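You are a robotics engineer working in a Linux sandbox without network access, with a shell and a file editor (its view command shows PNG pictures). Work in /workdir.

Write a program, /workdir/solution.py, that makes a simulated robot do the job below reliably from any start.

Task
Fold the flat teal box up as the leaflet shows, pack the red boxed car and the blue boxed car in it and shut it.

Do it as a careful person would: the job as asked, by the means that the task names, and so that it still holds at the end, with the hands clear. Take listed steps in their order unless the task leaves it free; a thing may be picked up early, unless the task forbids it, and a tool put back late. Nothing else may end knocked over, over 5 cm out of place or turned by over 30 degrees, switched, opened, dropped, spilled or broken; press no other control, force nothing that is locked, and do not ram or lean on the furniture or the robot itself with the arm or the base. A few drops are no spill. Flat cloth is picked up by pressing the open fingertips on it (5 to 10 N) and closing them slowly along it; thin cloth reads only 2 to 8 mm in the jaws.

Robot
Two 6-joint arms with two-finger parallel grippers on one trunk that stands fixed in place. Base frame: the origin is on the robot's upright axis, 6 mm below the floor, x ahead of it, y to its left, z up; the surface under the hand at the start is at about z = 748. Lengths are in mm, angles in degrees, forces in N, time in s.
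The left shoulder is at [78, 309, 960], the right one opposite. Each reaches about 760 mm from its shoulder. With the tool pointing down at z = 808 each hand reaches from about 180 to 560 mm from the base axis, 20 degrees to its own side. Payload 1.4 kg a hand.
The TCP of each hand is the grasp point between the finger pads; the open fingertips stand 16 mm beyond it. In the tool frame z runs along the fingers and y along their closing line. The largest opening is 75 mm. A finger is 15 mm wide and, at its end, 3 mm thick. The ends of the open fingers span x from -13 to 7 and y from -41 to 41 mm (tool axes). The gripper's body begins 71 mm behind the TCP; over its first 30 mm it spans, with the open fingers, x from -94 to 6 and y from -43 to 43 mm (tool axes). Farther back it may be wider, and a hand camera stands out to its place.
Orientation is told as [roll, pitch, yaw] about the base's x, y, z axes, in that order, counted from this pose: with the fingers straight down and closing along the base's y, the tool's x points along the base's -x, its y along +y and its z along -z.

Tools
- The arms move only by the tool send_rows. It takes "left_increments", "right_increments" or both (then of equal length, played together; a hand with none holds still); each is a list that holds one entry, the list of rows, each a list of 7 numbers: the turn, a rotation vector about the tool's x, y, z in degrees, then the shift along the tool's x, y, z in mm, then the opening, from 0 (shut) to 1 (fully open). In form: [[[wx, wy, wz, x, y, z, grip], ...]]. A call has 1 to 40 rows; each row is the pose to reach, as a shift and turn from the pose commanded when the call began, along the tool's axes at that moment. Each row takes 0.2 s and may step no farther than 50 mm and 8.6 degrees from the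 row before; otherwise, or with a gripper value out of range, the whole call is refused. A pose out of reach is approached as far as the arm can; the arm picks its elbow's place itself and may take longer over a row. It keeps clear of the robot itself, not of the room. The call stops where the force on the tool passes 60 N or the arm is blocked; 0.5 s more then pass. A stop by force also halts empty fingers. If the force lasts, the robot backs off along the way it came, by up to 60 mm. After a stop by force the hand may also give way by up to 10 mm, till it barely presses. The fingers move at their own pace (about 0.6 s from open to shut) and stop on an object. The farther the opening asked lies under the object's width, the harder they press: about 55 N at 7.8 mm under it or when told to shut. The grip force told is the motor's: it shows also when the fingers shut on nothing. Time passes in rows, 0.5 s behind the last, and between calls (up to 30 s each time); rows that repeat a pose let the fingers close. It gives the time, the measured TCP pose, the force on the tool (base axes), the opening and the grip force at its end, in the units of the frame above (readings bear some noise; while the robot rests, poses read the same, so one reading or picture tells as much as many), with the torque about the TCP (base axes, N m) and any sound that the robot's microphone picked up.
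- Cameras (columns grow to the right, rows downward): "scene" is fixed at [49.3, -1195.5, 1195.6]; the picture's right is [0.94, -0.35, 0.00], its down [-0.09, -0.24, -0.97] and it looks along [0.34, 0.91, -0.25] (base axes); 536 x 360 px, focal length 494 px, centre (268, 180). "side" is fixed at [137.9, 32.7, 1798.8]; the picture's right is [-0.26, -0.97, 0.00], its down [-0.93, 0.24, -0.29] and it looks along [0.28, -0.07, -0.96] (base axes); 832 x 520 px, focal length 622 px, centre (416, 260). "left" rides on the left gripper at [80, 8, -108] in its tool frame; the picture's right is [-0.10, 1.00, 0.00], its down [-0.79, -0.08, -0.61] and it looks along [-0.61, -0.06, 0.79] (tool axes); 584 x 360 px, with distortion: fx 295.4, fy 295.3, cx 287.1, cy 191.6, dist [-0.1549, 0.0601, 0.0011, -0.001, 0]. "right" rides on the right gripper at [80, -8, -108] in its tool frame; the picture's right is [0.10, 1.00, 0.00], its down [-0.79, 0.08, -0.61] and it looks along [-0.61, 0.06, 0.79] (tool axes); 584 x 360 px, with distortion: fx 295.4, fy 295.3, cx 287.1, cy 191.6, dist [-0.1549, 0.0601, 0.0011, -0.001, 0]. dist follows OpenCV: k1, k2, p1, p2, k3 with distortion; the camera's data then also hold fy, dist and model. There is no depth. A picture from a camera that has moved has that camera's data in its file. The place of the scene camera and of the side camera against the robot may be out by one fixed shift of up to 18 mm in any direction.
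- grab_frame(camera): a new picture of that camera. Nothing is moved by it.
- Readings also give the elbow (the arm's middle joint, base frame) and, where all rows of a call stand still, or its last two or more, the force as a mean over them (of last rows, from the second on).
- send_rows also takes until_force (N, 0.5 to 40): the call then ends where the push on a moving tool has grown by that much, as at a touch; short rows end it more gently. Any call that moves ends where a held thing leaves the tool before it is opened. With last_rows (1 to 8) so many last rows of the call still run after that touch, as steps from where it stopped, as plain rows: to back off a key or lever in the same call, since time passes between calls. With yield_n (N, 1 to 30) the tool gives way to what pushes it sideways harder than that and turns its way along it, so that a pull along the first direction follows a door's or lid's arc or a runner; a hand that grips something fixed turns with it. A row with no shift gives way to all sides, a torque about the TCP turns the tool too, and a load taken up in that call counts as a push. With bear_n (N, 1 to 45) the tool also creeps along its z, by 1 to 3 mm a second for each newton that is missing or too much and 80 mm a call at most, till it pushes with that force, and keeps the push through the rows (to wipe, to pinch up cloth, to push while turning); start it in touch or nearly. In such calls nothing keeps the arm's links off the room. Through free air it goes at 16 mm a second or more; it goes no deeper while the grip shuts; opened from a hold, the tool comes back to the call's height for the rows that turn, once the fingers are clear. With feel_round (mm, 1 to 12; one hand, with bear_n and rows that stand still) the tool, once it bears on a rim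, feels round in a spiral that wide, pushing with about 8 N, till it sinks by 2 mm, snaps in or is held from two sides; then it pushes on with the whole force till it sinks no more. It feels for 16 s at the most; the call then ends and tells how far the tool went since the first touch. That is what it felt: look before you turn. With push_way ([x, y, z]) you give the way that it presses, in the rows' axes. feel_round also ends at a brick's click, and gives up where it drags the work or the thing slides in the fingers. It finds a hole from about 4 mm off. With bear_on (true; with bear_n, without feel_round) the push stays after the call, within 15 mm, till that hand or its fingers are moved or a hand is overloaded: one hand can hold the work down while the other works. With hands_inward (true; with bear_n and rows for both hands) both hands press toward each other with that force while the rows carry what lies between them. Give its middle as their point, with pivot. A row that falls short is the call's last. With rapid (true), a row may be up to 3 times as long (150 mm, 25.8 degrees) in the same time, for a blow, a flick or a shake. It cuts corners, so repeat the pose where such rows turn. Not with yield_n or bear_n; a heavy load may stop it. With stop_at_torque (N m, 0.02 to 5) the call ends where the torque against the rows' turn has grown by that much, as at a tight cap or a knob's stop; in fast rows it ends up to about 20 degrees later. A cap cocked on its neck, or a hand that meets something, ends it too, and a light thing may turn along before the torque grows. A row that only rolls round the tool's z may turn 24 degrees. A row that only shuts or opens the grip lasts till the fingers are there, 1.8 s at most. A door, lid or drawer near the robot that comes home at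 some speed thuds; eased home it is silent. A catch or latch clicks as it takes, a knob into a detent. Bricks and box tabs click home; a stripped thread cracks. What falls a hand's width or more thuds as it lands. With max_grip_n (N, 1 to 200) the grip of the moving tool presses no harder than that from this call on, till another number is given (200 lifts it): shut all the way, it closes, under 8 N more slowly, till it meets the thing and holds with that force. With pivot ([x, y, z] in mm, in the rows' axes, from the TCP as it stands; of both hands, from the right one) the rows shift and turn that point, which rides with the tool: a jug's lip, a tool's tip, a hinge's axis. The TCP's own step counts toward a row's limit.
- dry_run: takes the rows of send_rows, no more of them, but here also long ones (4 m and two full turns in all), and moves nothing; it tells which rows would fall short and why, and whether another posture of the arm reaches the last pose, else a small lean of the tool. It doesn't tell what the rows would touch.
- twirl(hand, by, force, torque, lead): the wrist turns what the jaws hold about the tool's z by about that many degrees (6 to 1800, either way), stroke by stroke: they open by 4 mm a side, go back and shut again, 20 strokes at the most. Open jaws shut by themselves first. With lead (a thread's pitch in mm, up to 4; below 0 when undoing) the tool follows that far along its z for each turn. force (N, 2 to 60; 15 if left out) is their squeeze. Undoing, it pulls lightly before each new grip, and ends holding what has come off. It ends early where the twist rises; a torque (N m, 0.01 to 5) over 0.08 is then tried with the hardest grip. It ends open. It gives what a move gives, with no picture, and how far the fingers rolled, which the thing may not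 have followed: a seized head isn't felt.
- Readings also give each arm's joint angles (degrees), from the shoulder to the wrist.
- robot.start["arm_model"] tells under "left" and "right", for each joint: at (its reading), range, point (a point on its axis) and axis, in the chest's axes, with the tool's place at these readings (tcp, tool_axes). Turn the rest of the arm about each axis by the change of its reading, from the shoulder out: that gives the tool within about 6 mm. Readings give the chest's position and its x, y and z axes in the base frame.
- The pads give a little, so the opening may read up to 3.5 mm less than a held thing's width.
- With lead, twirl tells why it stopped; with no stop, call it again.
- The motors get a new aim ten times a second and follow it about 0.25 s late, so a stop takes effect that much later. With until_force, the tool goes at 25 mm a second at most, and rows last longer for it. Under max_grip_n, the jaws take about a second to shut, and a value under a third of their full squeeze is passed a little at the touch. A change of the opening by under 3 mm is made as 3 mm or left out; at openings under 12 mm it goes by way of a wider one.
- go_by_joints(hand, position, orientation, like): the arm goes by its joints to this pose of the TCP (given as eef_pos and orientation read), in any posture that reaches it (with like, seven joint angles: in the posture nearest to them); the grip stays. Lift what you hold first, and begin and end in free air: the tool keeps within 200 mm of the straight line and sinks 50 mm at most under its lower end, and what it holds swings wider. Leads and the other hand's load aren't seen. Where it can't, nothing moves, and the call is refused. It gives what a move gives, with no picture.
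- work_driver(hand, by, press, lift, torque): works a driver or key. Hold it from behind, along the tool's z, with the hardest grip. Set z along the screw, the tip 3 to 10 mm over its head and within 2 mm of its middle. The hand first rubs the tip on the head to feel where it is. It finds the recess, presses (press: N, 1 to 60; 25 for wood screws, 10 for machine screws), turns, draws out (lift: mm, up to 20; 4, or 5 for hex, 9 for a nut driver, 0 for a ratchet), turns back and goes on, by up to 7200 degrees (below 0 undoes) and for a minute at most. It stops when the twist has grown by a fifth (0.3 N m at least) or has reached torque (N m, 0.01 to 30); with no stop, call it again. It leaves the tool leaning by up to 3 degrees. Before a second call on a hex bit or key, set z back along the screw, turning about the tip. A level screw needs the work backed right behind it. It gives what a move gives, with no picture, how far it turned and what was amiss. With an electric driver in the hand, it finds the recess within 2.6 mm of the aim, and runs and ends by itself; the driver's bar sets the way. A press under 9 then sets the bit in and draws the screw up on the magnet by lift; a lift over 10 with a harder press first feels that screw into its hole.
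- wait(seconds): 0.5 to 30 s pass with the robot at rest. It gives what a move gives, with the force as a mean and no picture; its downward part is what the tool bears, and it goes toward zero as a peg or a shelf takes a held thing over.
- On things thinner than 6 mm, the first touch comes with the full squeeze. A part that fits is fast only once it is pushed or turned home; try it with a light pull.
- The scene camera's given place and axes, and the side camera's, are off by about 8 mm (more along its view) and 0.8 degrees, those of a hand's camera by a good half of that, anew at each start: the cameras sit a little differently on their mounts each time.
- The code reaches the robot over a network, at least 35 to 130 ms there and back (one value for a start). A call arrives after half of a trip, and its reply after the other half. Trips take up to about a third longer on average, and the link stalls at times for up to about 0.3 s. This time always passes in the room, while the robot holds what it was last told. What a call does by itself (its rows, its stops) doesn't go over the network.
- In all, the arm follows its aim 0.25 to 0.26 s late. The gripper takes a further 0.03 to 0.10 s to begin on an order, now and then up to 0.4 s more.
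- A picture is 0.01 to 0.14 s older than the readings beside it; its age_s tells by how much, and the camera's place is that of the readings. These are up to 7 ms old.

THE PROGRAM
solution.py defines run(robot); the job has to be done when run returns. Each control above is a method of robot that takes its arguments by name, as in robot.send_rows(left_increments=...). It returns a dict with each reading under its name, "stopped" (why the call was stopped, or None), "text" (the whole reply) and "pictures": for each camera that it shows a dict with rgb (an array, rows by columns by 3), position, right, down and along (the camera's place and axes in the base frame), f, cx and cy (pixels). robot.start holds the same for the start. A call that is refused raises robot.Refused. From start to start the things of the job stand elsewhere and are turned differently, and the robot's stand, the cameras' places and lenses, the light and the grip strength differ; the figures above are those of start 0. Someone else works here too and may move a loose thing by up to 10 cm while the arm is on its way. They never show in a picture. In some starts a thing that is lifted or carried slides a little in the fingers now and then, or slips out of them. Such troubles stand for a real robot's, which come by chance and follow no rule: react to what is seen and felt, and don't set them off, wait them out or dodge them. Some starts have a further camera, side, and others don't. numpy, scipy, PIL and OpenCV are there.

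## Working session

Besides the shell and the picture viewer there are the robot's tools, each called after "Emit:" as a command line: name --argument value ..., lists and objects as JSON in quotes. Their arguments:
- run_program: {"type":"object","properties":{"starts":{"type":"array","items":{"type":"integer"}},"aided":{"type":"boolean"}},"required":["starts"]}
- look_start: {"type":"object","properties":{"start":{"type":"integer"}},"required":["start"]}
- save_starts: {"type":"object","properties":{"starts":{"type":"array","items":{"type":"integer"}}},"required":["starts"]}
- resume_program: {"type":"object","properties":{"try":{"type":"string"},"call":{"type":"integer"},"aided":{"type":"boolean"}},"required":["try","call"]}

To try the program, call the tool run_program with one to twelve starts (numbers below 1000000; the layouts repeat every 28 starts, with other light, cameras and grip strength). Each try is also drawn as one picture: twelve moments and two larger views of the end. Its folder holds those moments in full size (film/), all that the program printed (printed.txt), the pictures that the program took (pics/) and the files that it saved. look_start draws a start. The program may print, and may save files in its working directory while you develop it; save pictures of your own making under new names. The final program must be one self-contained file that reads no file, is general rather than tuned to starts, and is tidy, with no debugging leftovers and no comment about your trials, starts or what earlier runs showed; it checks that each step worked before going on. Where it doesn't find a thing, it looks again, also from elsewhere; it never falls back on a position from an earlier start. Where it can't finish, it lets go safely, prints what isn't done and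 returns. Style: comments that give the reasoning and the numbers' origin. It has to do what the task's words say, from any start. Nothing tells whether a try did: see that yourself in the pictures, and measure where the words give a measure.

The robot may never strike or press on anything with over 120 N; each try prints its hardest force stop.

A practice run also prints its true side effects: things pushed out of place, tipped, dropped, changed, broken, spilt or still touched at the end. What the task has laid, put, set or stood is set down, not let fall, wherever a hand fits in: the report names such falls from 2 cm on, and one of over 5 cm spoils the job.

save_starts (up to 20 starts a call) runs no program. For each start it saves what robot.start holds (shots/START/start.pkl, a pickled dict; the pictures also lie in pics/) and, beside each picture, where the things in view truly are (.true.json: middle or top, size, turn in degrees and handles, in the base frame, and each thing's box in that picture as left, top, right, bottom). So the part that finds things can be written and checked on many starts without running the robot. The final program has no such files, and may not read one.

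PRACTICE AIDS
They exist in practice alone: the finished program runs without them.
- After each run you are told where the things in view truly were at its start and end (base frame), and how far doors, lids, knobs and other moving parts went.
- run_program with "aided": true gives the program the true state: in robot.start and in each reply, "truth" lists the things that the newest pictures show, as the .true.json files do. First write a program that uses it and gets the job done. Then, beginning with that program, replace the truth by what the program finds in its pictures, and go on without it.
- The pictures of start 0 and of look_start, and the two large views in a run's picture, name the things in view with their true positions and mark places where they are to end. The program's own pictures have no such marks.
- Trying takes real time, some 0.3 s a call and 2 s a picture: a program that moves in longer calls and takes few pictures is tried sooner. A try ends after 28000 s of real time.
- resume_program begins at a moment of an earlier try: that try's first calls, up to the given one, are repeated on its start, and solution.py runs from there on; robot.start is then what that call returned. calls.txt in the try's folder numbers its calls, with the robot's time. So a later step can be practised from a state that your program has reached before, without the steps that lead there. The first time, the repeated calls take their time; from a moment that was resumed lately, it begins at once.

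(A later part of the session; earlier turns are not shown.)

Emit:
run_program --starts '[206,207,208,209,213,214,211,196,202,198,215,221]'

```text
start 206: the program ran to its end; ended at 872 s after 498 calls; force stops 0; side effects: none; picture: runs/109_start206/film.png
truly, at the start (base frame, mm): flat teal box middle [437.0, 51.0, 733.0], turned -69.0 degrees; boxed car middle [372.0, 260.0, 747.0], turned 45.0 degrees; flat teal box inside top [438.0, 51.0, 735.0], turned -69.0 degrees; boxed car middle [398.0, -154.0, 747.0], turned -94.0 degrees; flat teal box left side middle [402.0, 142.0, 733.0], turned to 0.0 degrees (shut 90.0, open 0.0); flat teal box left front ear middle [315.0, 110.0, 733.0], turned to -0.0 degrees (shut 90.0, open 0.0); flat teal box left back ear middle [486.0, 174.0, 733.0], turned to 0.0 degrees (shut 90.0, open 0.0); flat teal box front wall middle [352.0, 19.0, 733.0], turned to -0.0 degrees (shut 90.0, open 0.0); flat teal box inner wall middle [306.0, 1.0, 733.0], turned to 0.0 degrees (shut 90.0, open 0.0); flat teal box wall top middle [328.0, 10.0, 733.0], turned to -0.0 degrees (shut 90.0, open 0.0); flat teal box right front ear middle [384.0, -74.0, 733.0], turned to -0.0 degrees (shut 90.0, open 0.0); battery cover middle [325.0, 434.0, 744.0], turned -91.0 degrees; flat teal box back wall middle [522.0, 83.0, 733.0], turned to -0.0 degrees (shut 90.0, open 0.0); flat teal box left lid wing middle [573.0, 196.0, 733.0], turned to 0.0 degrees (shut 90.0, open 0.0); square mast middle [465.0, 471.0, 814.0], turned -91.0 degrees; flat teal box right side middle [471.0, -41.0, 733.0], turned to 0.0 degrees (shut 90.0, open 0.0)
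truly, at the end (base frame, mm): flat teal box middle [336.0, 36.0, 733.0], turned -155.0 degrees; boxed car middle [363.0, 44.0, 750.0], turned -65.0 degrees; flat teal box inside top [337.0, 35.0, 735.0], turned -155.0 degrees; crank pulley middle [360.0, -327.0, 741.0], turned -91.0 degrees; flat teal box wall top middle [308.0, 96.0, 777.0], turned to 82.8 degrees (shut 90.0, open 0.0); flat teal box left front ear middle [353.0, 117.0, 755.0], turned to 89.5 degrees (shut 90.0, open 0.0); carburetor middle [353.0, -407.0, 745.0], turned -91.0 degrees; flat teal box front wall middle [307.0, 99.0, 755.0], turned to 89.3 degrees (shut 90.0, open 0.0); flat teal box inner wall middle [310.0, 93.0, 756.0], turned to 96.2 degrees (shut 90.0, open 0.0); flat teal box lid flap middle [311.0, 89.0, 760.0], turned to 86.6 degrees (shut 90.0, open 0.0); intake manifold middle [470.0, -329.0, 743.0], turned -91.0 degrees; battery cover middle [325.0, 434.0, 744.0], turned -91.0 degrees; flat teal box right front ear middle [263.0, 75.0, 755.0], turned to 89.5 degrees (shut 90.0, open 0.0); square mast middle [465.0, 471.0, 814.0], turned -91.0 degrees; finned valve cover middle [463.0, -409.0, 741.0], turned -91.0 degrees; flat teal box left lid wing middle [402.0, 63.0, 760.0], turned to 92.1 degrees (shut 90.0, open 0.0)
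truly, parts that move: flat teal box left side turns from 90 (shut) to 0 (open) degrees: 0 at the start, 0 to 152.9 on the way, 89.1 at the end; flat teal box left front ear turns from 90 (shut) to 0 (open) degrees: -0 at the start, -50.4 to 146.8 on the way, 89.5 at the end; flat teal box left back ear turns from 90 (shut) to 0 (open) degrees: 0 at the start, -50.4 to 172 on the way, 89.3 at the end; flat teal box front wall turns from 90 (shut) to 0 (open) degrees: -0 at the start, -0 to 90.7 on the way, 89.3 at the end; flat teal box inner wall turns from 90 (shut) to 0 (open) degrees: 0 at the start, 0 to 121.2 on the way, 96.2 at the end; flat teal box wall top turns from 90 (shut) to 0 (open) degrees: -0 at the start, -0 to 84.9 on the way, 82.8 at the end; flat teal box right front ear turns from 90 (shut) to 0 (open) degrees: -0 at the start, -1.1 to 148.4 on the way, 89.5 at the end; flat teal box back wall turns from 90 (shut) to 0 (open) degrees: -0 at the start, -0.8 to 90.6 on the way, 87 at the end
The box is folded, packed and shut.

start 207: the program ran to its end; ended at 923 s after 520 calls; force stops 0; side effects: none; picture: runs/109_start207/film.png
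truly, at the start (base frame, mm): flat teal box middle [431.0, 50.0, 746.0], turned -77.0 degrees; boxed car middle [522.0, 270.0, 759.0], turned 51.0 degrees; flat teal box inside top [433.0, 51.0, 748.0], turned -77.0 degrees; boxed car middle [559.0, -209.0, 760.0], turned 80.0 degrees; battery cover middle [289.0, 428.0, 757.0], turned -85.0 degrees; block battery middle [282.0, 507.0, 755.0], turned -85.0 degrees; square mast middle [425.0, 480.0, 824.0], turned -85.0 degrees; knurled top nut middle [266.0, 581.0, 756.0], turned -175.0 degrees; carburetor middle [409.0, -405.0, 758.0], turned -85.0 degrees; crank pulley middle [406.0, -325.0, 753.0], turned -85.0 degrees; white lamp pod middle [254.0, 670.0, 757.0], turned -85.0 degrees; start tree base middle [405.0, 649.0, 764.0], turned -85.0 degrees; finned valve cover middle [518.0, -395.0, 754.0], turned -85.0 degrees; intake manifold middle [516.0, -315.0, 757.0], turned -85.0 degrees; start tree leaflet middle [603.0, 666.0, 878.0], turned -85.0 degrees; flat teal box left front ear middle [319.0, 125.0, 746.0], turned to -0.0 degrees (shut 90.0, open 0.0)
truly, at the end (base frame, mm): flat teal box middle [332.0, 34.0, 746.0], turned -156.0 degrees; boxed car middle [360.0, 41.0, 762.0], turned -67.0 degrees; flat teal box inside top [333.0, 32.0, 748.0], turned -156.0 degrees; boxed car middle [308.0, 18.0, 762.0], turned 113.0 degrees; crank pulley middle [406.0, -325.0, 753.0], turned -85.0 degrees; flat teal box wall top middle [306.0, 94.0, 790.0], turned to 81.5 degrees (shut 90.0, open 0.0); flat teal box left front ear middle [351.0, 114.0, 768.0], turned to 89.5 degrees (shut 90.0, open 0.0); flat teal box front wall middle [304.0, 97.0, 768.0], turned to 89.4 degrees (shut 90.0, open 0.0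); flat teal box inner wall middle [307.0, 91.0, 769.0], turned to 97.5 degrees (shut 90.0, open 0.0); battery cover middle [289.0, 428.0, 757.0], turned -85.0 degrees; flat teal box lid flap middle [309.0, 87.0, 766.0], turned to 83.9 degrees (shut 90.0, open 0.0); carburetor middle [409.0, -405.0, 758.0], turned -85.0 degrees; flat teal box right front ear middle [260.0, 74.0, 768.0], turned to 89.5 degrees (shut 90.0, open 0.0); square mast middle [425.0, 480.0, 824.0], turned -85.0 degrees; flat teal box right back ear middle [310.0, -47.0, 768.0], turned to 89.6 degrees (shut 90.0, open 0.0); flat teal box left side middle [402.0, 64.0, 768.0], turned to 89.7 degrees (shut 90.0, open 0.0)
truly, parts that move: flat teal box left front ear turns from 90 (shut) to 0 (open) degrees: -0 at the start, -43.6 to 149.3 on the way, 89.5 at the end; flat teal box left side turns from 90 (shut) to 0 (open) degrees: 0 at the start, 0 to 150.9 on the way, 89.7 at the end; flat teal box right front ear turns from 90 (shut) to 0 (open) degrees: -0 at the start, -1.7 to 146.1 on the way, 89.5 at the end; flat teal box left back ear turns from 90 (shut) to 0 (open) degrees: 0 at the start, -43.6 to 172 on the way, 89.6 at the end; flat teal box front wall turns from 90 (shut) to 0 (open) degrees: -0 at the start, -0 to 90.7 on the way, 89.4 at the end; flat teal box wall top turns from 90 (shut) to 0 (open) degrees: -0 at the start, -0 to 85.6 on the way, 81.5 at the end; flat teal box inner wall turns from 90 (shut) to 0 (open) degrees: 0 at the start, 0 to 119.1 on the way, 97.5 at the end; flat teal box back wall turns from 90 (shut) to 0 (open) degrees: -0 at the start, -1.7 to 90.6 on the way, 87.3 at the end
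the right hand cannot reach [ 545. -205.  779.]
stopped in row 9 (right hand): the held thing left the tool; the commanded pose is now the measured
The box is folded, packed and shut.

start 208: the program ran to its end; ended at 830 s after 495 calls; force stops 0; side effects: none; picture: runs/109_start208/film.png
truly, at the start (base frame, mm): flat teal box middle [339.0, -14.0, 735.0], turned -123.0 degrees; boxed car middle [435.0, 141.0, 747.0], turned 158.0 degrees; flat teal box inside top [340.0, -15.0, 737.0], turned -123.0 degrees; boxed car middle [397.0, -258.0, 747.0], turned -84.0 degrees; flat teal box left front ear middle [314.0, 118.0, 735.0], turned to -0.0 degrees (shut 90.0, open 0.0); flat teal box left side middle [392.0, 68.0, 735.0], turned to 0.0 degrees (shut 90.0, open 0.0); flat teal box front wall middle [263.0, 35.0, 735.0], turned to -0.0 degrees (shut 90.0, open 0.0); flat teal box wall top middle [242.0, 48.0, 735.0], turned to -0.0 degrees (shut 90.0, open 0.0); flat teal box inner wall middle [221.0, 62.0, 735.0], turned to 0.0 degrees (shut 90.0, open 0.0); carburetor middle [267.0, -505.0, 746.0], turned -92.0 degrees; crank pulley middle [275.0, -425.0, 742.0], turned -92.0 degrees; flat teal box left back ear middle [468.0, 20.0, 735.0], turned to 0.0 degrees (shut 90.0, open 0.0); flat teal box right front ear middle [208.0, -47.0, 735.0], turned to -0.0 degrees (shut 90.0, open 0.0); flat teal box back wall middle [415.0, -63.0, 735.0], turned to -0.0 degrees (shut 90.0, open 0.0); finned valve cover middle [377.0, -509.0, 743.0], turned -92.0 degrees; flat teal box right side middle [286.0, -97.0, 735.0], turned to 0.0 degrees (shut 90.0, open 0.0)
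truly, at the end (base frame, mm): flat teal box middle [329.0, 35.0, 735.0], turned -155.0 degrees; boxed car middle [359.0, 43.0, 750.0], turned 114.0 degrees; flat teal box inside top [330.0, 33.0, 737.0], turned -155.0 degrees; boxed car middle [305.0, 19.0, 750.0], turned -66.0 degrees; square mast middle [398.0, 371.0, 815.0], turned -92.0 degrees; battery cover middle [256.0, 337.0, 746.0], turned -92.0 degrees; flat teal box wall top middle [301.0, 95.0, 779.0], turned to 81.2 degrees (shut 90.0, open 0.0); flat teal box left front ear middle [346.0, 115.0, 757.0], turned to 89.5 degrees (shut 90.0, open 0.0); flat teal box front wall middle [300.0, 98.0, 757.0], turned to 89.4 degrees (shut 90.0, open 0.0); flat teal box inner wall middle [303.0, 91.0, 758.0], turned to 97.7 degrees (shut 90.0, open 0.0); block battery middle [260.0, 417.0, 744.0], turned -92.0 degrees; flat teal box lid flap middle [305.0, 87.0, 755.0], turned to 84.2 degrees (shut 90.0, open 0.0); crank pulley middle [275.0, -425.0, 742.0], turned -92.0 degrees; intake manifold middle [385.0, -429.0, 746.0], turned -92.0 degrees; flat teal box right front ear middle [257.0, 74.0, 757.0], turned to 89.5 degrees (shut 90.0, open 0.0); flat teal box left side middle [399.0, 66.0, 757.0], turned to 89.7 degrees (shut 90.0, open 0.0)
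truly, parts that move: flat teal box left front ear turns from 90 (shut) to 0 (open) degrees: -0 at the start, -73.7 to 152.3 on the way, 89.5 at the end; flat teal box left side turns from 90 (shut) to 0 (open) degrees: 0 at the start, 0 to 159.4 on the way, 89.7 at the end; flat teal box front wall turns from 90 (shut) to 0 (open) degrees: -0 at the start, -0 to 90.7 on the way, 89.4 at the end; flat teal box wall top turns from 90 (shut) to 0 (open) degrees: -0 at the start, -0 to 85.2 on the way, 81.2 at the end; flat teal box inner wall turns from 90 (shut) to 0 (open) degrees: 0 at the start, 0 to 121.7 on the way, 97.7 at the end; flat teal box left back ear turns from 90 (shut) to 0 (open) degrees: 0 at the start, -73.6 to 172 on the way, 90 at the end; flat teal box right front ear turns from 90 (shut) to 0 (open) degrees: -0 at the start, -0 to 148.1 on the way, 89.5 at the end; flat teal box back wall turns from 90 (shut) to 0 (open) degrees: -0 at the start, -2 to 90.6 on the way, 87.2 at the end
The box is folded, packed and shut.

start 209: the program ran to its end; ended at 834 s after 482 calls; force stops 0; side effects: none; picture: runs/109_start209/film.png
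truly, at the start (base frame, mm): flat teal box middle [307.0, -11.0, 739.0], turned -65.0 degrees; boxed car middle [396.0, 241.0, 752.0], turned 119.0 degrees; flat teal box inside top [308.0, -10.0, 740.0], turned -65.0 degrees; boxed car middle [343.0, -238.0, 752.0], turned 57.0 degrees; flat teal box right side middle [349.0, -100.0, 739.0], turned to 0.0 degrees (shut 90.0, open 0.0); flat teal box right front ear middle [265.0, -139.0, 739.0], turned to -0.0 degrees (shut 90.0, open 0.0); flat teal box left back ear middle [346.0, 116.0, 739.0], turned to 0.0 degrees (shut 90.0, open 0.0); flat teal box left lid wing middle [431.0, 145.0, 739.0], turned to 0.0 degrees (shut 90.0, open 0.0); flat teal box front wall middle [225.0, -50.0, 739.0], turned to -0.0 degrees (shut 90.0, open 0.0); flat teal box right back ear middle [430.0, -61.0, 739.0], turned to 0.0 degrees (shut 90.0, open 0.0); flat teal box wall top middle [202.0, -61.0, 739.0], turned to -0.0 degrees (shut 90.0, open 0.0); flat teal box left side middle [265.0, 78.0, 739.0], turned to 0.0 degrees (shut 90.0, open 0.0); flat teal box inner wall middle [180.0, -71.0, 739.0], turned to 0.0 degrees (shut 90.0, open 0.0); flat teal box back wall middle [389.0, 28.0, 739.0], turned to -0.0 degrees (shut 90.0, open 0.0); flat teal box lid middle [466.0, 65.0, 739.0], turned to -0.0 degrees (shut 90.0, open 0.0); square mast middle [399.0, 408.0, 817.0], turned -92.0 degrees
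truly, at the end (base frame, mm): flat teal box middle [340.0, 42.0, 739.0], turned -154.0 degrees; boxed car middle [369.0, 52.0, 755.0], turned 116.0 degrees; flat teal box inside top [341.0, 41.0, 740.0], turned -154.0 degrees; boxed car middle [316.0, 25.0, 755.0], turned 116.0 degrees; square mast middle [399.0, 408.0, 817.0], turned -92.0 degrees; battery cover middle [258.0, 373.0, 750.0], turned -92.0 degrees; flat teal box wall top middle [312.0, 102.0, 782.0], turned to 80.9 degrees (shut 90.0, open 0.0); flat teal box left front ear middle [357.0, 123.0, 761.0], turned to 89.5 degrees (shut 90.0, open 0.0); intake manifold middle [387.0, -393.0, 749.0], turned -92.0 degrees; flat teal box front wall middle [310.0, 105.0, 761.0], turned to 89.4 degrees (shut 90.0, open 0.0); flat teal box inner wall middle [313.0, 98.0, 762.0], turned to 98.0 degrees (shut 90.0, open 0.0); flat teal box lid flap middle [315.0, 94.0, 765.0], turned to 86.5 degrees (shut 90.0, open 0.0); block battery middle [261.0, 453.0, 748.0], turned -92.0 degrees; flat teal box left side middle [410.0, 75.0, 761.0], turned to 89.1 degrees (shut 90.0, open 0.0); flat teal box left lid wing middle [407.0, 69.0, 766.0], turned to 90.9 degrees (shut 90.0, open 0.0); flat teal box lid middle [343.0, 36.0, 782.0], turned to 93.0 degrees (shut 90.0, open 0.0)
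truly, parts that move: flat teal box right side turns from 90 (shut) to 0 (open) degrees: 0 at the start, 0 to 126.5 on the way, 89.1 at the end; flat teal box right front ear turns from 90 (shut) to 0 (open) degrees: -0 at the start, -0 to 149.8 on the way, 89.5 at the end; flat teal box left back ear turns from 90 (shut) to 0 (open) degrees: 0 at the start, -45.9 to 172 on the way, 89.4 at the end; flat teal box left lid wing turns from 90 (shut) to 0 (open) degrees: 0 at the start, 0 to 172 on the way, 90.9 at the end; flat teal box front wall turns from 90 (shut) to 0 (open) degrees: -0 at the start, -0 to 90.7 on the way, 89.4 at the end; flat teal box right back ear turns from 90 (shut) to 0 (open) degrees: 0 at the start, -0.5 to 172 on the way, 89.5 at the end; flat teal box wall top turns from 90 (shut) to 0 (open) degrees: -0 at the start, -0 to 83.8 on the way, 80.9 at the end; flat teal box left side turns from 90 (shut) to 0 (open) degrees: 0 at the start, 0 to 151.7 on the way, 89.1 at the end
The box is folded, packed and shut.

start 213: the program ran to its end; ended at 884 s after 513 calls; force stops 0; side effects: none; picture: runs/109_start213/film.png
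truly, at the start (base frame, mm): flat teal box middle [339.0, -50.0, 749.0], turned -84.0 degrees; boxed car middle [398.0, 164.0, 761.0], turned 133.0 degrees; flat teal box inside top [341.0, -50.0, 750.0], turned -84.0 degrees; boxed car middle [265.0, -247.0, 761.0], turned 58.0 degrees; square mast middle [323.0, 385.0, 830.0], turned -85.0 degrees; flat teal box right side middle [349.0, -148.0, 749.0], turned to 0.0 degrees (shut 90.0, open 0.0); flat teal box right back ear middle [438.0, -138.0, 749.0], turned to 0.0 degrees (shut 90.0, open 0.0); flat teal box right front ear middle [256.0, -157.0, 749.0], turned to -0.0 degrees (shut 90.0, open 0.0); intake manifold middle [406.0, -411.0, 759.0], turned -85.0 degrees; start tree base middle [304.0, 554.0, 767.0], turned -85.0 degrees; crank pulley middle [296.0, -420.0, 755.0], turned -85.0 degrees; battery cover middle [186.0, 334.0, 760.0], turned -85.0 degrees; flat teal box right lid wing middle [526.0, -120.0, 749.0], turned to 0.0 degrees (shut 90.0, open 0.0); start tree leaflet middle [502.0, 570.0, 880.0], turned -85.0 degrees; flat teal box back wall middle [429.0, -41.0, 749.0], turned to -0.0 degrees (shut 90.0, open 0.0); flat teal box front wall middle [249.0, -59.0, 749.0], turned to -0.0 degrees (shut 90.0, open 0.0)
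truly, at the end (base frame, mm): flat teal box middle [328.0, 46.0, 749.0], turned -155.0 degrees; boxed car middle [361.0, 54.0, 764.0], turned 115.0 degrees; flat teal box inside top [329.0, 45.0, 750.0], turned -155.0 degrees; boxed car middle [304.0, 30.0, 764.0], turned 114.0 degrees; square mast middle [323.0, 385.0, 830.0], turned -85.0 degrees; flat teal box wall top middle [301.0, 106.0, 793.0], turned to 78.5 degrees (shut 90.0, open 0.0); battery cover middle [186.0, 334.0, 760.0], turned -85.0 degrees; flat teal box left front ear middle [346.0, 127.0, 771.0], turned to 89.5 degrees (shut 90.0, open 0.0); flat teal box front wall middle [299.0, 109.0, 770.0], turned to 89.4 degrees (shut 90.0, open 0.0); flat teal box lid flap middle [304.0, 99.0, 779.0], turned to 88.0 degrees (shut 90.0, open 0.0); flat teal box inner wall middle [302.0, 103.0, 772.0], turned to 100.3 degrees (shut 90.0, open 0.0); crank pulley middle [296.0, -420.0, 755.0], turned -85.0 degrees; intake manifold middle [406.0, -411.0, 759.0], turned -85.0 degrees; flat teal box right front ear middle [255.0, 85.0, 771.0], turned to 89.5 degrees (shut 90.0, open 0.0); flat teal box left lid wing middle [396.0, 73.0, 778.0], turned to 87.2 degrees (shut 90.0, open 0.0); flat teal box left side middle [398.0, 79.0, 770.0], turned to 88.8 degrees (shut 90.0, open 0.0)
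truly, parts that move: flat teal box right side turns from 90 (shut) to 0 (open) degrees: 0 at the start, 0 to 130.4 on the way, 88.8 at the end; flat teal box right back ear turns from 90 (shut) to 0 (open) degrees: 0 at the start, -0.5 to 172 on the way, 89.3 at the end; flat teal box right front ear turns from 90 (shut) to 0 (open) degrees: -0 at the start, -0 to 145.7 on the way, 89.5 at the end; flat teal box right lid wing turns from 90 (shut) to 0 (open) degrees: 0 at the start, 0 to 172 on the way, 88.8 at the end; flat teal box back wall turns from 90 (shut) to 0 (open) degrees: -0 at the start, -2.5 to 90.6 on the way, 86.9 at the end; flat teal box front wall turns from 90 (shut) to 0 (open) degrees: -0 at the start, -0 to 90.7 on the way, 89.4 at the end; flat teal box left side turns from 90 (shut) to 0 (open) degrees: 0 at the start, 0 to 156.6 on the way, 88.8 at the end; flat teal box wall top turns from 90 (shut) to 0 (open) degrees: -0 at the start, -0 to 82.6 on the way, 78.5 at the end
stopped in row 9 (right hand): the held thing left the tool; the commanded pose is now the measured
The box is folded, packed and shut.

start 214: the program ran to its end; ended at 926 s after 516 calls; force stops 0; side effects: none; picture: runs/109_start214/film.png
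truly, at the start (base frame, mm): flat teal box middle [418.0, 56.0, 733.0], turned -90.0 degrees; boxed car middle [300.0, 221.0, 746.0], turned 164.0 degrees; flat teal box inside top [420.0, 56.0, 735.0], turned -90.0 degrees; boxed car middle [359.0, -218.0, 747.0], turned 114.0 degrees; flat teal box left front ear middle [326.0, 155.0, 733.0], turned to -0.0 degrees (shut 90.0, open 0.0); flat teal box wall top middle [302.0, 57.0, 733.0], turned to -0.0 degrees (shut 90.0, open 0.0); flat teal box front wall middle [327.0, 57.0, 733.0], turned to -0.0 degrees (shut 90.0, open 0.0); flat teal box inner wall middle [278.0, 57.0, 733.0], turned to 0.0 degrees (shut 90.0, open 0.0); flat teal box left side middle [418.0, 155.0, 733.0], turned to 0.0 degrees (shut 90.0, open 0.0); carburetor middle [288.0, -371.0, 745.0], turned -97.0 degrees; finned valve cover middle [397.0, -384.0, 741.0], turned -97.0 degrees; flat teal box right front ear middle [325.0, -41.0, 733.0], turned to -0.0 degrees (shut 90.0, open 0.0); crank pulley middle [302.0, -292.0, 740.0], turned -97.0 degrees; flat teal box left back ear middle [509.0, 154.0, 733.0], turned to 0.0 degrees (shut 90.0, open 0.0); flat teal box right side middle [418.0, -42.0, 733.0], turned to 0.0 degrees (shut 90.0, open 0.0); flat teal box back wall middle [509.0, 56.0, 733.0], turned to -0.0 degrees (shut 90.0, open 0.0)
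truly, at the end (base frame, mm): flat teal box middle [332.0, 34.0, 733.0], turned -156.0 degrees; boxed car middle [363.0, 42.0, 749.0], turned 114.0 degrees; flat teal box inside top [333.0, 33.0, 735.0], turned -156.0 degrees; boxed car middle [309.0, 15.0, 749.0], turned -67.0 degrees; crank pulley middle [302.0, -292.0, 740.0], turned -97.0 degrees; carburetor middle [288.0, -371.0, 745.0], turned -97.0 degrees; intake manifold middle [411.0, -305.0, 745.0], turned -97.0 degrees; flat teal box wall top middle [305.0, 94.0, 777.0], turned to 81.3 degrees (shut 90.0, open 0.0); flat teal box left front ear middle [351.0, 115.0, 755.0], turned to 89.5 degrees (shut 90.0, open 0.0); finned valve cover middle [397.0, -384.0, 741.0], turned -97.0 degrees; flat teal box front wall middle [304.0, 97.0, 755.0], turned to 89.4 degrees (shut 90.0, open 0.0); flat teal box lid flap middle [309.0, 87.0, 760.0], turned to 86.8 degrees (shut 90.0, open 0.0); flat teal box inner wall middle [307.0, 91.0, 756.0], turned to 97.7 degrees (shut 90.0, open 0.0); flat teal box right front ear middle [260.0, 74.0, 755.0], turned to 89.5 degrees (shut 90.0, open 0.0); battery cover middle [341.0, 468.0, 745.0], turned -97.0 degrees; flat teal box right back ear middle [311.0, -47.0, 755.0], turned to 89.4 degrees (shut 90.0, open 0.0)
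truly, parts that move: flat teal box left front ear turns from 90 (shut) to 0 (open) degrees: -0 at the start, -51.4 to 146 on the way, 89.5 at the end; flat teal box wall top turns from 90 (shut) to 0 (open) degrees: -0 at the start, -0 to 83.4 on the way, 81.3 at the end; flat teal box front wall turns from 90 (shut) to 0 (open) degrees: -0 at the start, -0 to 90.7 on the way, 89.4 at the end; flat teal box inner wall turns from 90 (shut) to 0 (open) degrees: 0 at the start, 0 to 120 on the way, 97.7 at the end; flat teal box left side turns from 90 (shut) to 0 (open) degrees: 0 at the start, 0 to 153.3 on the way, 89 at the end; flat teal box right front ear turns from 90 (shut) to 0 (open) degrees: -0 at the start, -3.7 to 146.4 on the way, 89.5 at the end; flat teal box left back ear turns from 90 (shut) to 0 (open) degrees: 0 at the start, -51.4 to 172 on the way, 89.4 at the end; flat teal box right side turns from 90 (shut) to 0 (open) degrees: 0 at the start, 0 to 136.5 on the way, 89 at the end
The box is folded, packed and shut.

start 211: the program ran to its end; ended at 869 s after 463 calls; force stops 0; side effects: none; picture: runs/109_start211/film.png
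truly, at the start (base frame, mm): flat teal box middle [441.0, 126.0, 743.0], turned -82.0 degrees; boxed car middle [302.0, 301.0, 755.0], turned -27.0 degrees; flat teal box inside top [442.0, 126.0, 744.0], turned -82.0 degrees; boxed car middle [479.0, -93.0, 755.0], turned 3.0 degrees; carburetor middle [378.0, -335.0, 754.0], turned -85.0 degrees; flat teal box left front ear middle [335.0, 210.0, 743.0], turned to -0.0 degrees (shut 90.0, open 0.0); flat teal box left side middle [427.0, 223.0, 743.0], turned to 0.0 degrees (shut 90.0, open 0.0); crank pulley middle [377.0, -255.0, 750.0], turned -85.0 degrees; flat teal box front wall middle [351.0, 113.0, 743.0], turned to -0.0 degrees (shut 90.0, open 0.0); flat teal box wall top middle [326.0, 110.0, 743.0], turned to -0.0 degrees (shut 90.0, open 0.0); flat teal box inner wall middle [302.0, 107.0, 743.0], turned to 0.0 degrees (shut 90.0, open 0.0); finned valve cover middle [488.0, -326.0, 751.0], turned -85.0 degrees; flat teal box left back ear middle [516.0, 235.0, 743.0], turned to 0.0 degrees (shut 90.0, open 0.0); intake manifold middle [486.0, -246.0, 753.0], turned -85.0 degrees; flat teal box right front ear middle [362.0, 16.0, 743.0], turned to -0.0 degrees (shut 90.0, open 0.0); flat teal box back wall middle [531.0, 138.0, 743.0], turned to -0.0 degrees (shut 90.0, open 0.0)
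truly, at the end (base frame, mm): flat teal box middle [346.0, 29.0, 743.0], turned -157.0 degrees; boxed car middle [376.0, 37.0, 758.0], turned -67.0 degrees; flat teal box inside top [347.0, 28.0, 744.0], turned -157.0 degrees; boxed car middle [321.0, 13.0, 758.0], turned 112.0 degrees; crank pulley middle [377.0, -255.0, 750.0], turned -85.0 degrees; carburetor middle [378.0, -335.0, 754.0], turned -85.0 degrees; flat teal box wall top middle [321.0, 90.0, 786.0], turned to 82.9 degrees (shut 90.0, open 0.0); flat teal box left front ear middle [366.0, 110.0, 765.0], turned to 89.5 degrees (shut 90.0, open 0.0); flat teal box front wall middle [319.0, 93.0, 765.0], turned to 89.3 degrees (shut 90.0, open 0.0); flat teal box inner wall middle [322.0, 87.0, 766.0], turned to 96.1 degrees (shut 90.0, open 0.0); flat teal box lid flap middle [324.0, 83.0, 767.0], turned to 85.9 degrees (shut 90.0, open 0.0); intake manifold middle [478.0, -253.0, 753.0], turned -89.0 degrees; finned valve cover middle [488.0, -326.0, 751.0], turned -85.0 degrees; flat teal box right front ear middle [275.0, 71.0, 765.0], turned to 89.5 degrees (shut 90.0, open 0.0); flat teal box left side middle [417.0, 60.0, 765.0], turned to 89.2 degrees (shut 90.0, open 0.0); flat teal box right back ear middle [324.0, -52.0, 765.0], turned to 89.5 degrees (shut 90.0, open 0.0)
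truly, parts that move: flat teal box left front ear turns from 90 (shut) to 0 (open) degrees: -0 at the start, -46.5 to 149.8 on the way, 89.5 at the end; flat teal box left side turns from 90 (shut) to 0 (open) degrees: 0 at the start, 0 to 151.8 on the way, 89.2 at the end; flat teal box front wall turns from 90 (shut) to 0 (open) degrees: -0 at the start, -0 to 90.7 on the way, 89.3 at the end; flat teal box wall top turns from 90 (shut) to 0 (open) degrees: -0 at the start, -0 to 84.9 on the way, 82.9 at the end; flat teal box inner wall turns from 90 (shut) to 0 (open) degrees: 0 at the start, 0 to 119.4 on the way, 96.1 at the end; flat teal box left back ear turns from 90 (shut) to 0 (open) degrees: 0 at the start, -46.5 to 172 on the way, 89.4 at the end; flat teal box right front ear turns from 90 (shut) to 0 (open) degrees: -0 at the start, -0 to 146 on the way, 89.5 at the end; flat teal box back wall turns from 90 (shut) to 0 (open) degrees: -0 at the start, -1.1 to 90.6 on the way, 87.1 at the end
The box is folded, packed and shut.

start 196: the program ran to its end; ended at 877 s after 481 calls; force stops 0; side effects: none; picture: runs/109_start196/film.png
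truly, at the start (base frame, mm): flat teal box middle [366.0, -64.0, 747.0], turned -62.0 degrees; boxed car middle [387.0, 179.0, 760.0], turned -87.0 degrees; flat teal box inside top [367.0, -63.0, 749.0], turned -62.0 degrees; boxed car middle [489.0, -230.0, 760.0], turned -131.0 degrees; flat teal box left side middle [320.0, 22.0, 747.0], turned to 0.0 degrees (shut 90.0, open 0.0); flat teal box left back ear middle [399.0, 65.0, 747.0], turned to 0.0 degrees (shut 90.0, open 0.0); flat teal box left front ear middle [238.0, -21.0, 747.0], turned to -0.0 degrees (shut 90.0, open 0.0); flat teal box left lid wing middle [482.0, 98.0, 747.0], turned to 0.0 degrees (shut 90.0, open 0.0); flat teal box back wall middle [446.0, -21.0, 747.0], turned to -0.0 degrees (shut 90.0, open 0.0); crank pulley middle [318.0, -469.0, 755.0], turned -86.0 degrees; carburetor middle [319.0, -549.0, 758.0], turned -86.0 degrees; square mast middle [350.0, 336.0, 830.0], turned -86.0 degrees; flat teal box front wall middle [286.0, -107.0, 747.0], turned to -0.0 degrees (shut 90.0, open 0.0); flat teal box lid middle [521.0, 19.0, 747.0], turned to -0.0 degrees (shut 90.0, open 0.0); battery cover middle [213.0, 286.0, 759.0], turned -86.0 degrees; flat teal box wall top middle [264.0, -119.0, 747.0], turned to -0.0 degrees (shut 90.0, open 0.0)
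truly, at the end (base frame, mm): flat teal box middle [341.0, 38.0, 747.0], turned -155.0 degrees; boxed car middle [370.0, 47.0, 763.0], turned -65.0 degrees; flat teal box inside top [342.0, 37.0, 749.0], turned -155.0 degrees; boxed car middle [318.0, 20.0, 763.0], turned -66.0 degrees; square mast middle [350.0, 336.0, 830.0], turned -86.0 degrees; battery cover middle [213.0, 286.0, 759.0], turned -86.0 degrees; flat teal box wall top middle [313.0, 98.0, 791.0], turned to 82.9 degrees (shut 90.0, open 0.0); flat teal box left front ear middle [358.0, 119.0, 769.0], turned to 89.5 degrees (shut 90.0, open 0.0); block battery middle [207.0, 366.0, 756.0], turned -86.0 degrees; flat teal box front wall middle [312.0, 101.0, 769.0], turned to 89.4 degrees (shut 90.0, open 0.0); flat teal box inner wall middle [315.0, 95.0, 770.0], turned to 96.1 degrees (shut 90.0, open 0.0); flat teal box lid flap middle [317.0, 91.0, 769.0], turned to 85.0 degrees (shut 90.0, open 0.0); flat teal box right front ear middle [268.0, 77.0, 769.0], turned to 89.5 degrees (shut 90.0, open 0.0); flat teal box left side middle [411.0, 70.0, 769.0], turned to 89.5 degrees (shut 90.0, open 0.0); flat teal box right back ear middle [321.0, -44.0, 769.0], turned to 89.5 degrees (shut 90.0, open 0.0); flat teal box left lid wing middle [408.0, 64.0, 772.0], turned to 92.4 degrees (shut 90.0, open 0.0)
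truly, parts that move: flat teal box left side turns from 90 (shut) to 0 (open) degrees: 0 at the start, 0 to 151.1 on the way, 89.5 at the end; flat teal box left back ear turns from 90 (shut) to 0 (open) degrees: 0 at the start, -43.8 to 172 on the way, 89.5 at the end; flat teal box left front ear turns from 90 (shut) to 0 (open) degrees: -0 at the start, -43.8 to 149 on the way, 89.5 at the end; flat teal box left lid wing turns from 90 (shut) to 0 (open) degrees: 0 at the start, 0 to 172 on the way, 92.4 at the end; flat teal box back wall turns from 90 (shut) to 0 (open) degrees: -0 at the start, -1.4 to 90.6 on the way, 87.2 at the end; flat teal box front wall turns from 90 (shut) to 0 (open) degrees: -0 at the start, -0 to 90.7 on the way, 89.4 at the end; flat teal box lid turns from 90 (shut) to 0 (open) degrees: -0 at the start, -0.3 to 94.6 on the way, 94.6 at the end; flat teal box wall top turns from 90 (shut) to 0 (open) degrees: -0 at the start, -0 to 85.1 on the way, 82.9 at the end
The box is folded, packed and shut.

start 202: the program ran to its end; ended at 952 s after 518 calls; force stops 0; side effects: none; picture: runs/109_start202/film.png
truly, at the start (base frame, mm): flat teal box middle [438.0, -33.0, 737.0], turned -83.0 degrees; boxed car middle [379.0, 178.0, 750.0], turned -63.0 degrees; flat teal box inside top [440.0, -33.0, 738.0], turned -83.0 degrees; boxed car middle [303.0, -311.0, 751.0], turned -69.0 degrees; flat teal box left front ear middle [334.0, 53.0, 737.0], turned to -0.0 degrees (shut 90.0, open 0.0); flat teal box left side middle [426.0, 64.0, 737.0], turned to 0.0 degrees (shut 90.0, open 0.0); flat teal box wall top middle [323.0, -47.0, 737.0], turned to -0.0 degrees (shut 90.0, open 0.0); flat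 teal box front wall middle [348.0, -44.0, 737.0], turned to -0.0 degrees (shut 90.0, open 0.0); flat teal box inner wall middle [299.0, -50.0, 737.0], turned to 0.0 degrees (shut 90.0, open 0.0); flat teal box right front ear middle [358.0, -142.0, 737.0], turned to -0.0 degrees (shut 90.0, open 0.0); flat teal box left back ear middle [516.0, 75.0, 737.0], turned to 0.0 degrees (shut 90.0, open 0.0); flat teal box back wall middle [528.0, -22.0, 737.0], turned to -0.0 degrees (shut 90.0, open 0.0); flat teal box right side middle [450.0, -131.0, 737.0], turned to 0.0 degrees (shut 90.0, open 0.0); battery cover middle [329.0, 346.0, 747.0], turned -96.0 degrees; flat teal box right back ear middle [540.0, -119.0, 737.0], turned to 0.0 degrees (shut 90.0, open 0.0); flat teal box left lid wing middle [605.0, 76.0, 737.0], turned to 0.0 degrees (shut 90.0, open 0.0)
truly, at the end (base frame, mm): flat teal box middle [319.0, 38.0, 737.0], turned -156.0 degrees; flat teal box inside top [319.0, 36.0, 738.0], turned -156.0 degrees; boxed car middle [290.0, 22.0, 753.0], turned 114.0 degrees; battery cover middle [329.0, 346.0, 747.0], turned -96.0 degrees; flat teal box wall top middle [292.0, 98.0, 780.0], turned to 82.8 degrees (shut 90.0, open 0.0); flat teal box left front ear middle [337.0, 118.0, 759.0], turned to 89.5 degrees (shut 90.0, open 0.0); square mast middle [473.0, 370.0, 815.0], turned -96.0 degrees; flat teal box front wall middle [290.0, 101.0, 758.0], turned to 89.3 degrees (shut 90.0, open 0.0); crank pulley middle [293.0, -415.0, 744.0], turned -96.0 degrees; flat teal box inner wall middle [293.0, 95.0, 759.0], turned to 96.2 degrees (shut 90.0, open 0.0); flat teal box lid flap middle [295.0, 91.0, 762.0], turned to 86.8 degrees (shut 90.0, open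 0.0); block battery middle [338.0, 425.0, 745.0], turned -96.0 degrees; intake manifold middle [402.0, -427.0, 746.0], turned -96.0 degrees; flat teal box left lid wing middle [386.0, 63.0, 763.0], turned to 91.2 degrees (shut 90.0, open 0.0); flat teal box left side middle [389.0, 69.0, 758.0], turned to 89.1 degrees (shut 90.0, open 0.0); flat teal box lid middle [321.0, 32.0, 779.0], turned to 92.8 degrees (shut 90.0, open 0.0)
truly, parts that move: flat teal box left front ear turns from 90 (shut) to 0 (open) degrees: -0 at the start, -69.3 to 146.5 on the way, 89.5 at the end; flat teal box left side turns from 90 (shut) to 0 (open) degrees: 0 at the start, 0 to 158.6 on the way, 89.1 at the end; flat teal box wall top turns from 90 (shut) to 0 (open) degrees: -0 at the start, -0 to 85.7 on the way, 82.8 at the end; flat teal box front wall turns from 90 (shut) to 0 (open) degrees: -0 at the start, -0 to 90.7 on the way, 89.3 at the end; flat teal box inner wall turns from 90 (shut) to 0 (open) degrees: 0 at the start, 0 to 121.7 on the way, 96.2 at the end; flat teal box right front ear turns from 90 (shut) to 0 (open) degrees: -0 at the start, -0 to 147.1 on the way, 89.5 at the end; flat teal box left back ear turns from 90 (shut) to 0 (open) degrees: 0 at the start, -69.3 to 172 on the way, 90.2 at the end; flat teal box back wall turns from 90 (shut) to 0 (open) degrees: -0 at the start, -1.2 to 90.6 on the way, 87.6 at the end
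stopped in row 5 (right hand): the held thing left the tool; the commanded pose is now the measured
The box is folded, packed and shut.

start 198: the program ran to its end; ended at 872 s after 499 calls; force stops 0; side effects: none; picture: runs/109_start198/film.png
truly, at the start (base frame, mm): flat teal box middle [280.0, 84.0, 733.0], turned -74.0 degrees; boxed car middle [374.0, 375.0, 747.0], turned -167.0 degrees; flat teal box inside top [282.0, 84.0, 735.0], turned -74.0 degrees; boxed car middle [282.0, -123.0, 747.0], turned -169.0 degrees; square mast middle [313.0, 519.0, 813.0], turned -86.0 degrees; carburetor middle [287.0, -365.0, 744.0], turned -86.0 degrees; flat teal box left lid wing middle [428.0, 218.0, 733.0], turned to 0.0 degrees (shut 90.0, open 0.0); flat teal box left back ear middle [340.0, 203.0, 733.0], turned to 0.0 degrees (shut 90.0, open 0.0); finned valve cover middle [396.0, -357.0, 741.0], turned -86.0 degrees; crank pulley middle [286.0, -285.0, 740.0], turned -86.0 degrees; flat teal box left side middle [253.0, 178.0, 733.0], turned to 0.0 degrees (shut 90.0, open 0.0); intake manifold middle [395.0, -277.0, 744.0], turned -86.0 degrees; battery cover middle [177.0, 469.0, 744.0], turned -86.0 degrees; flat teal box lid middle [450.0, 132.0, 733.0], turned to -0.0 degrees (shut 90.0, open 0.0); flat teal box back wall middle [368.0, 109.0, 733.0], turned to -0.0 degrees (shut 90.0, open 0.0); flat teal box lid flap middle [528.0, 154.0, 733.0], turned to 0.0 degrees (shut 90.0, open 0.0)
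truly, at the end (base frame, mm): flat teal box middle [335.0, 36.0, 733.0], turned -156.0 degrees; boxed car middle [364.0, 43.0, 750.0], turned 114.0 degrees; flat teal box inside top [335.0, 35.0, 735.0], turned -156.0 degrees; boxed car middle [311.0, 19.0, 750.0], turned -65.0 degrees; crank pulley middle [288.0, -286.0, 740.0], turned -81.0 degrees; intake manifold middle [395.0, -277.0, 744.0], turned -86.0 degrees; carburetor middle [287.0, -365.0, 744.0], turned -86.0 degrees; finned valve cover middle [396.0, -357.0, 741.0], turned -86.0 degrees; flat teal box wall top middle [308.0, 97.0, 777.0], turned to 82.5 degrees (shut 90.0, open 0.0); flat teal box left front ear middle [353.0, 117.0, 755.0], turned to 89.5 degrees (shut 90.0, open 0.0); flat teal box front wall middle [306.0, 100.0, 755.0], turned to 89.4 degrees (shut 90.0, open 0.0); flat teal box inner wall middle [309.0, 93.0, 756.0], turned to 96.4 degrees (shut 90.0, open 0.0); flat teal box lid flap middle [311.0, 89.0, 758.0], turned to 85.9 degrees (shut 90.0, open 0.0); flat teal box right front ear middle [262.0, 76.0, 755.0], turned to 89.5 degrees (shut 90.0, open 0.0); square mast middle [313.0, 519.0, 813.0], turned -86.0 degrees; flat teal box left side middle [405.0, 68.0, 755.0], turned to 89.2 degrees (shut 90.0, open 0.0)
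truly, parts that move: flat teal box left lid wing turns from 90 (shut) to 0 (open) degrees: 0 at the start, -0.1 to 172 on the way, 89.8 at the end; flat teal box left back ear turns from 90 (shut) to 0 (open) degrees: 0 at the start, -44.5 to 172 on the way, 89.5 at the end; flat teal box left side turns from 90 (shut) to 0 (open) degrees: 0 at the start, 0 to 151.3 on the way, 89.2 at the end; flat teal box lid turns from 90 (shut) to 0 (open) degrees: -0 at the start, -0.1 to 93.6 on the way, 93.6 at the end; flat teal box back wall turns from 90 (shut) to 0 (open) degrees: -0 at the start, -0.7 to 90.6 on the way, 87.1 at the end; flat teal box lid flap turns from 90 (shut) to 0 (open) degrees: 0 at the start, 0 to 119.8 on the way, 85.9 at the end; flat teal box left front ear turns from 90 (shut) to 0 (open) degrees: -0 at the start, -44.5 to 150.3 on the way, 89.5 at the end; flat teal box right back ear turns from 90 (shut) to 0 (open) degrees: 0 at the start, 0 to 172 on the way, 89.5 at the end
The box is folded, packed and shut.

start 215: the program ran to its end; ended at 758 s after 444 calls; force stops 0; side effects: none; picture: runs/109_start215/film.png
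truly, at the start (base frame, mm): flat teal box middle [308.0, 77.0, 742.0], turned -86.0 degrees; boxed car middle [415.0, 380.0, 756.0], turned 46.0 degrees; flat teal box inside top [310.0, 77.0, 744.0], turned -86.0 degrees; boxed car middle [313.0, -111.0, 756.0], turned 173.0 degrees; flat teal box right side middle [315.0, -21.0, 742.0], turned to 0.0 degrees (shut 90.0, open 0.0); flat teal box right front ear middle [223.0, -27.0, 742.0], turned to -0.0 degrees (shut 90.0, open 0.0); flat teal box left back ear middle [392.0, 181.0, 742.0], turned to 0.0 degrees (shut 90.0, open 0.0); flat teal box left side middle [302.0, 175.0, 742.0], turned to 0.0 degrees (shut 90.0, open 0.0); flat teal box front wall middle [218.0, 71.0, 742.0], turned to -0.0 degrees (shut 90.0, open 0.0); flat teal box wall top middle [193.0, 69.0, 742.0], turned to -0.0 degrees (shut 90.0, open 0.0); flat teal box right back ear middle [405.0, -14.0, 742.0], turned to 0.0 degrees (shut 90.0, open 0.0); flat teal box inner wall middle [169.0, 68.0, 742.0], turned to -0.0 degrees (shut 90.0, open 0.0); flat teal box back wall middle [399.0, 84.0, 742.0], turned to -0.0 degrees (shut 90.0, open 0.0); flat teal box left lid wing middle [481.0, 177.0, 742.0], turned to 0.0 degrees (shut 90.0, open 0.0); flat teal box left front ear middle [209.0, 169.0, 742.0], turned to -0.0 degrees (shut 90.0, open 0.0); square mast middle [347.0, 528.0, 823.0], turned -85.0 degrees
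truly, at the end (base frame, mm): flat teal box middle [343.0, 64.0, 742.0], turned -151.0 degrees; boxed car middle [497.0, 218.0, 756.0], turned 1.0 degrees; flat teal box inside top [343.0, 63.0, 744.0], turned -151.0 degrees; boxed car middle [258.0, -249.0, 757.0], turned -90.0 degrees; crank pulley middle [333.0, -277.0, 749.0], turned -85.0 degrees; flat teal box wall top middle [310.0, 122.0, 786.0], turned to 78.2 degrees (shut 90.0, open 0.0); carburetor middle [335.0, -357.0, 753.0], turned -85.0 degrees; flat teal box left front ear middle [354.0, 146.0, 764.0], turned to 89.5 degrees (shut 90.0, open 0.0); flat teal box front wall middle [309.0, 125.0, 764.0], turned to 89.5 degrees (shut 90.0, open 0.0); intake manifold middle [442.0, -267.0, 753.0], turned -85.0 degrees; flat teal box inner wall middle [312.0, 119.0, 765.0], turned to 100.7 degrees (shut 90.0, open 0.0); flat teal box right lid wing middle [353.0, -135.0, 742.0], turned to 0.4 degrees (shut 90.0, open 0.0); finned valve cover middle [445.0, -347.0, 750.0], turned -85.0 degrees; flat teal box right front ear middle [267.0, 98.0, 764.0], turned to 89.5 degrees (shut 90.0, open 0.0); flat teal box left side middle [410.0, 102.0, 764.0], turned to 88.9 degrees (shut 90.0, open 0.0); flat teal box lid flap middle [468.0, -160.0, 742.0], turned to -0.1 degrees (shut 90.0, open 0.0)
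truly, parts that move: flat teal box right side turns from 90 (shut) to 0 (open) degrees: 0 at the start, 0 to 130.2 on the way, 88.8 at the end; flat teal box right front ear turns from 90 (shut) to 0 (open) degrees: -0 at the start, -0 to 147.7 on the way, 89.5 at the end; flat teal box left back ear turns from 90 (shut) to 0 (open) degrees: 0 at the start, -36 to 0.2 on the way, -21.1 at the end; flat teal box left side turns from 90 (shut) to 0 (open) degrees: 0 at the start, 0 to 149 on the way, 88.9 at the end; flat teal box front wall turns from 90 (shut) to 0 (open) degrees: -0 at the start, -0 to 91.2 on the way, 89.5 at the end; flat teal box wall top turns from 90 (shut) to 0 (open) degrees: -0 at the start, -0 to 97.9 on the way, 78.2 at the end; flat teal box right back ear turns from 90 (shut) to 0 (open) degrees: 0 at the start, -0.2 to 172 on the way, 90 at the end; flat teal box inner wall turns from 90 (shut) to 0 (open) degrees: -0 at the start, -0 to 119.3 on the way, 100.7 at the end
the right hand cannot reach [492.  29. 833.]
the right hand cannot reach [483.  29. 833.]
the right hand cannot reach [480.  27. 833.]
the right hand cannot reach [479.  27. 833.]
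the right hand cannot reach [478.  27. 833.]
the right hand cannot reach [478.  28. 833.]
the right hand cannot reach [478.  28. 833.]
the right hand cannot reach [478.  27. 833.]
Not done: fold the back ears, fold the lid's wings and flap, fold the back wall, pack the red car, pack the blue car, shut the box

start 221: the program ran to its end; ended at 823 s after 479 calls; force stops 1, the hardest at 60 N; side effects: none; picture: runs/109_start221/film.png
truly, at the start (base frame, mm): flat teal box middle [298.0, 83.0, 738.0], turned -102.0 degrees; boxed car middle [300.0, 368.0, 750.0], turned -48.0 degrees; flat teal box inside top [300.0, 82.0, 740.0], turned -102.0 degrees; boxed car middle [362.0, -146.0, 750.0], turned 77.0 degrees; flat teal box right back ear middle [367.0, -32.0, 738.0], turned to 0.0 degrees (shut 90.0, open 0.0); flat teal box right side middle [278.0, -13.0, 738.0], turned to 0.0 degrees (shut 90.0, open 0.0); flat teal box right lid wing middle [456.0, -40.0, 738.0], turned to 0.0 degrees (shut 90.0, open 0.0); flat teal box back wall middle [387.0, 64.0, 738.0], turned to -0.0 degrees (shut 90.0, open 0.0); flat teal box right front ear middle [187.0, 6.0, 738.0], turned to -0.0 degrees (shut 90.0, open 0.0); flat teal box lid middle [471.0, 47.0, 738.0], turned to -0.0 degrees (shut 90.0, open 0.0); flat teal box left side middle [318.0, 179.0, 738.0], turned to 0.0 degrees (shut 90.0, open 0.0); flat teal box front wall middle [209.0, 101.0, 738.0], turned to -0.0 degrees (shut 90.0, open 0.0); flat teal box left front ear middle [227.0, 197.0, 738.0], turned to -0.0 degrees (shut 90.0, open 0.0); flat teal box left back ear middle [406.0, 160.0, 738.0], turned to 0.0 degrees (shut 90.0, open 0.0); square mast middle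 [317.0, 522.0, 818.0], turned -86.0 degrees; intake manifold middle [391.0, -274.0, 749.0], turned -86.0 degrees
truly, at the end (base frame, mm): flat teal box middle [337.0, 28.0, 738.0], turned -157.0 degrees; boxed car middle [368.0, 34.0, 753.0], turned -67.0 degrees; flat teal box inside top [337.0, 27.0, 740.0], turned -157.0 degrees; boxed car middle [308.0, 13.0, 753.0], turned 112.0 degrees; carburetor middle [282.0, -362.0, 750.0], turned -86.0 degrees; intake manifold middle [391.0, -274.0, 749.0], turned -86.0 degrees; finned valve cover middle [392.0, -355.0, 746.0], turned -86.0 degrees; flat teal box wall top middle [311.0, 89.0, 782.0], turned to 83.0 degrees (shut 90.0, open 0.0); flat teal box left front ear middle [357.0, 108.0, 760.0], turned to 89.5 degrees (shut 90.0, open 0.0); flat teal box front wall middle [310.0, 92.0, 760.0], turned to 89.4 degrees (shut 90.0, open 0.0); flat teal box inner wall middle [313.0, 86.0, 761.0], turned to 96.0 degrees (shut 90.0, open 0.0); flat teal box lid flap middle [314.0, 81.0, 758.0], turned to 83.9 degrees (shut 90.0, open 0.0); flat teal box right front ear middle [265.0, 70.0, 760.0], turned to 89.5 degrees (shut 90.0, open 0.0); flat teal box left side middle [407.0, 58.0, 760.0], turned to 89.7 degrees (shut 90.0, open 0.0); flat teal box left lid wing middle [404.0, 51.0, 762.0], turned to 92.0 degrees (shut 90.0, open 0.0); flat teal box lid middle [339.0, 22.0, 778.0], turned to 95.6 degrees (shut 90.0, open 0.0)
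truly, parts that move: flat teal box right back ear turns from 90 (shut) to 0 (open) degrees: 0 at the start, -0.2 to 172 on the way, 89.6 at the end; flat teal box right side turns from 90 (shut) to 0 (open) degrees: 0 at the start, 0 to 129.5 on the way, 89.7 at the end; flat teal box right lid wing turns from 90 (shut) to 0 (open) degrees: 0 at the start, 0 to 172 on the way, 91.8 at the end; flat teal box back wall turns from 90 (shut) to 0 (open) degrees: -0 at the start, -2 to 90.6 on the way, 87.3 at the end; flat teal box right front ear turns from 90 (shut) to 0 (open) degrees: -0 at the start, -0 to 148.2 on the way, 89.5 at the end; flat teal box lid turns from 90 (shut) to 0 (open) degrees: -0 at the start, -1.5 to 95.7 on the way, 95.6 at the end; flat teal box left side turns from 90 (shut) to 0 (open) degrees: 0 at the start, 0 to 148.6 on the way, 89.7 at the end; flat teal box front wall turns from 90 (shut) to 0 (open) degrees: -0 at the start, -0 to 90.7 on the way, 89.4 at the end
stopped in row 2 (right hand): the force on the tool passed its limit at 60 N (the readings are from after the stop); the commanded pose is now the measured
The box is folded, packed and shut.
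```

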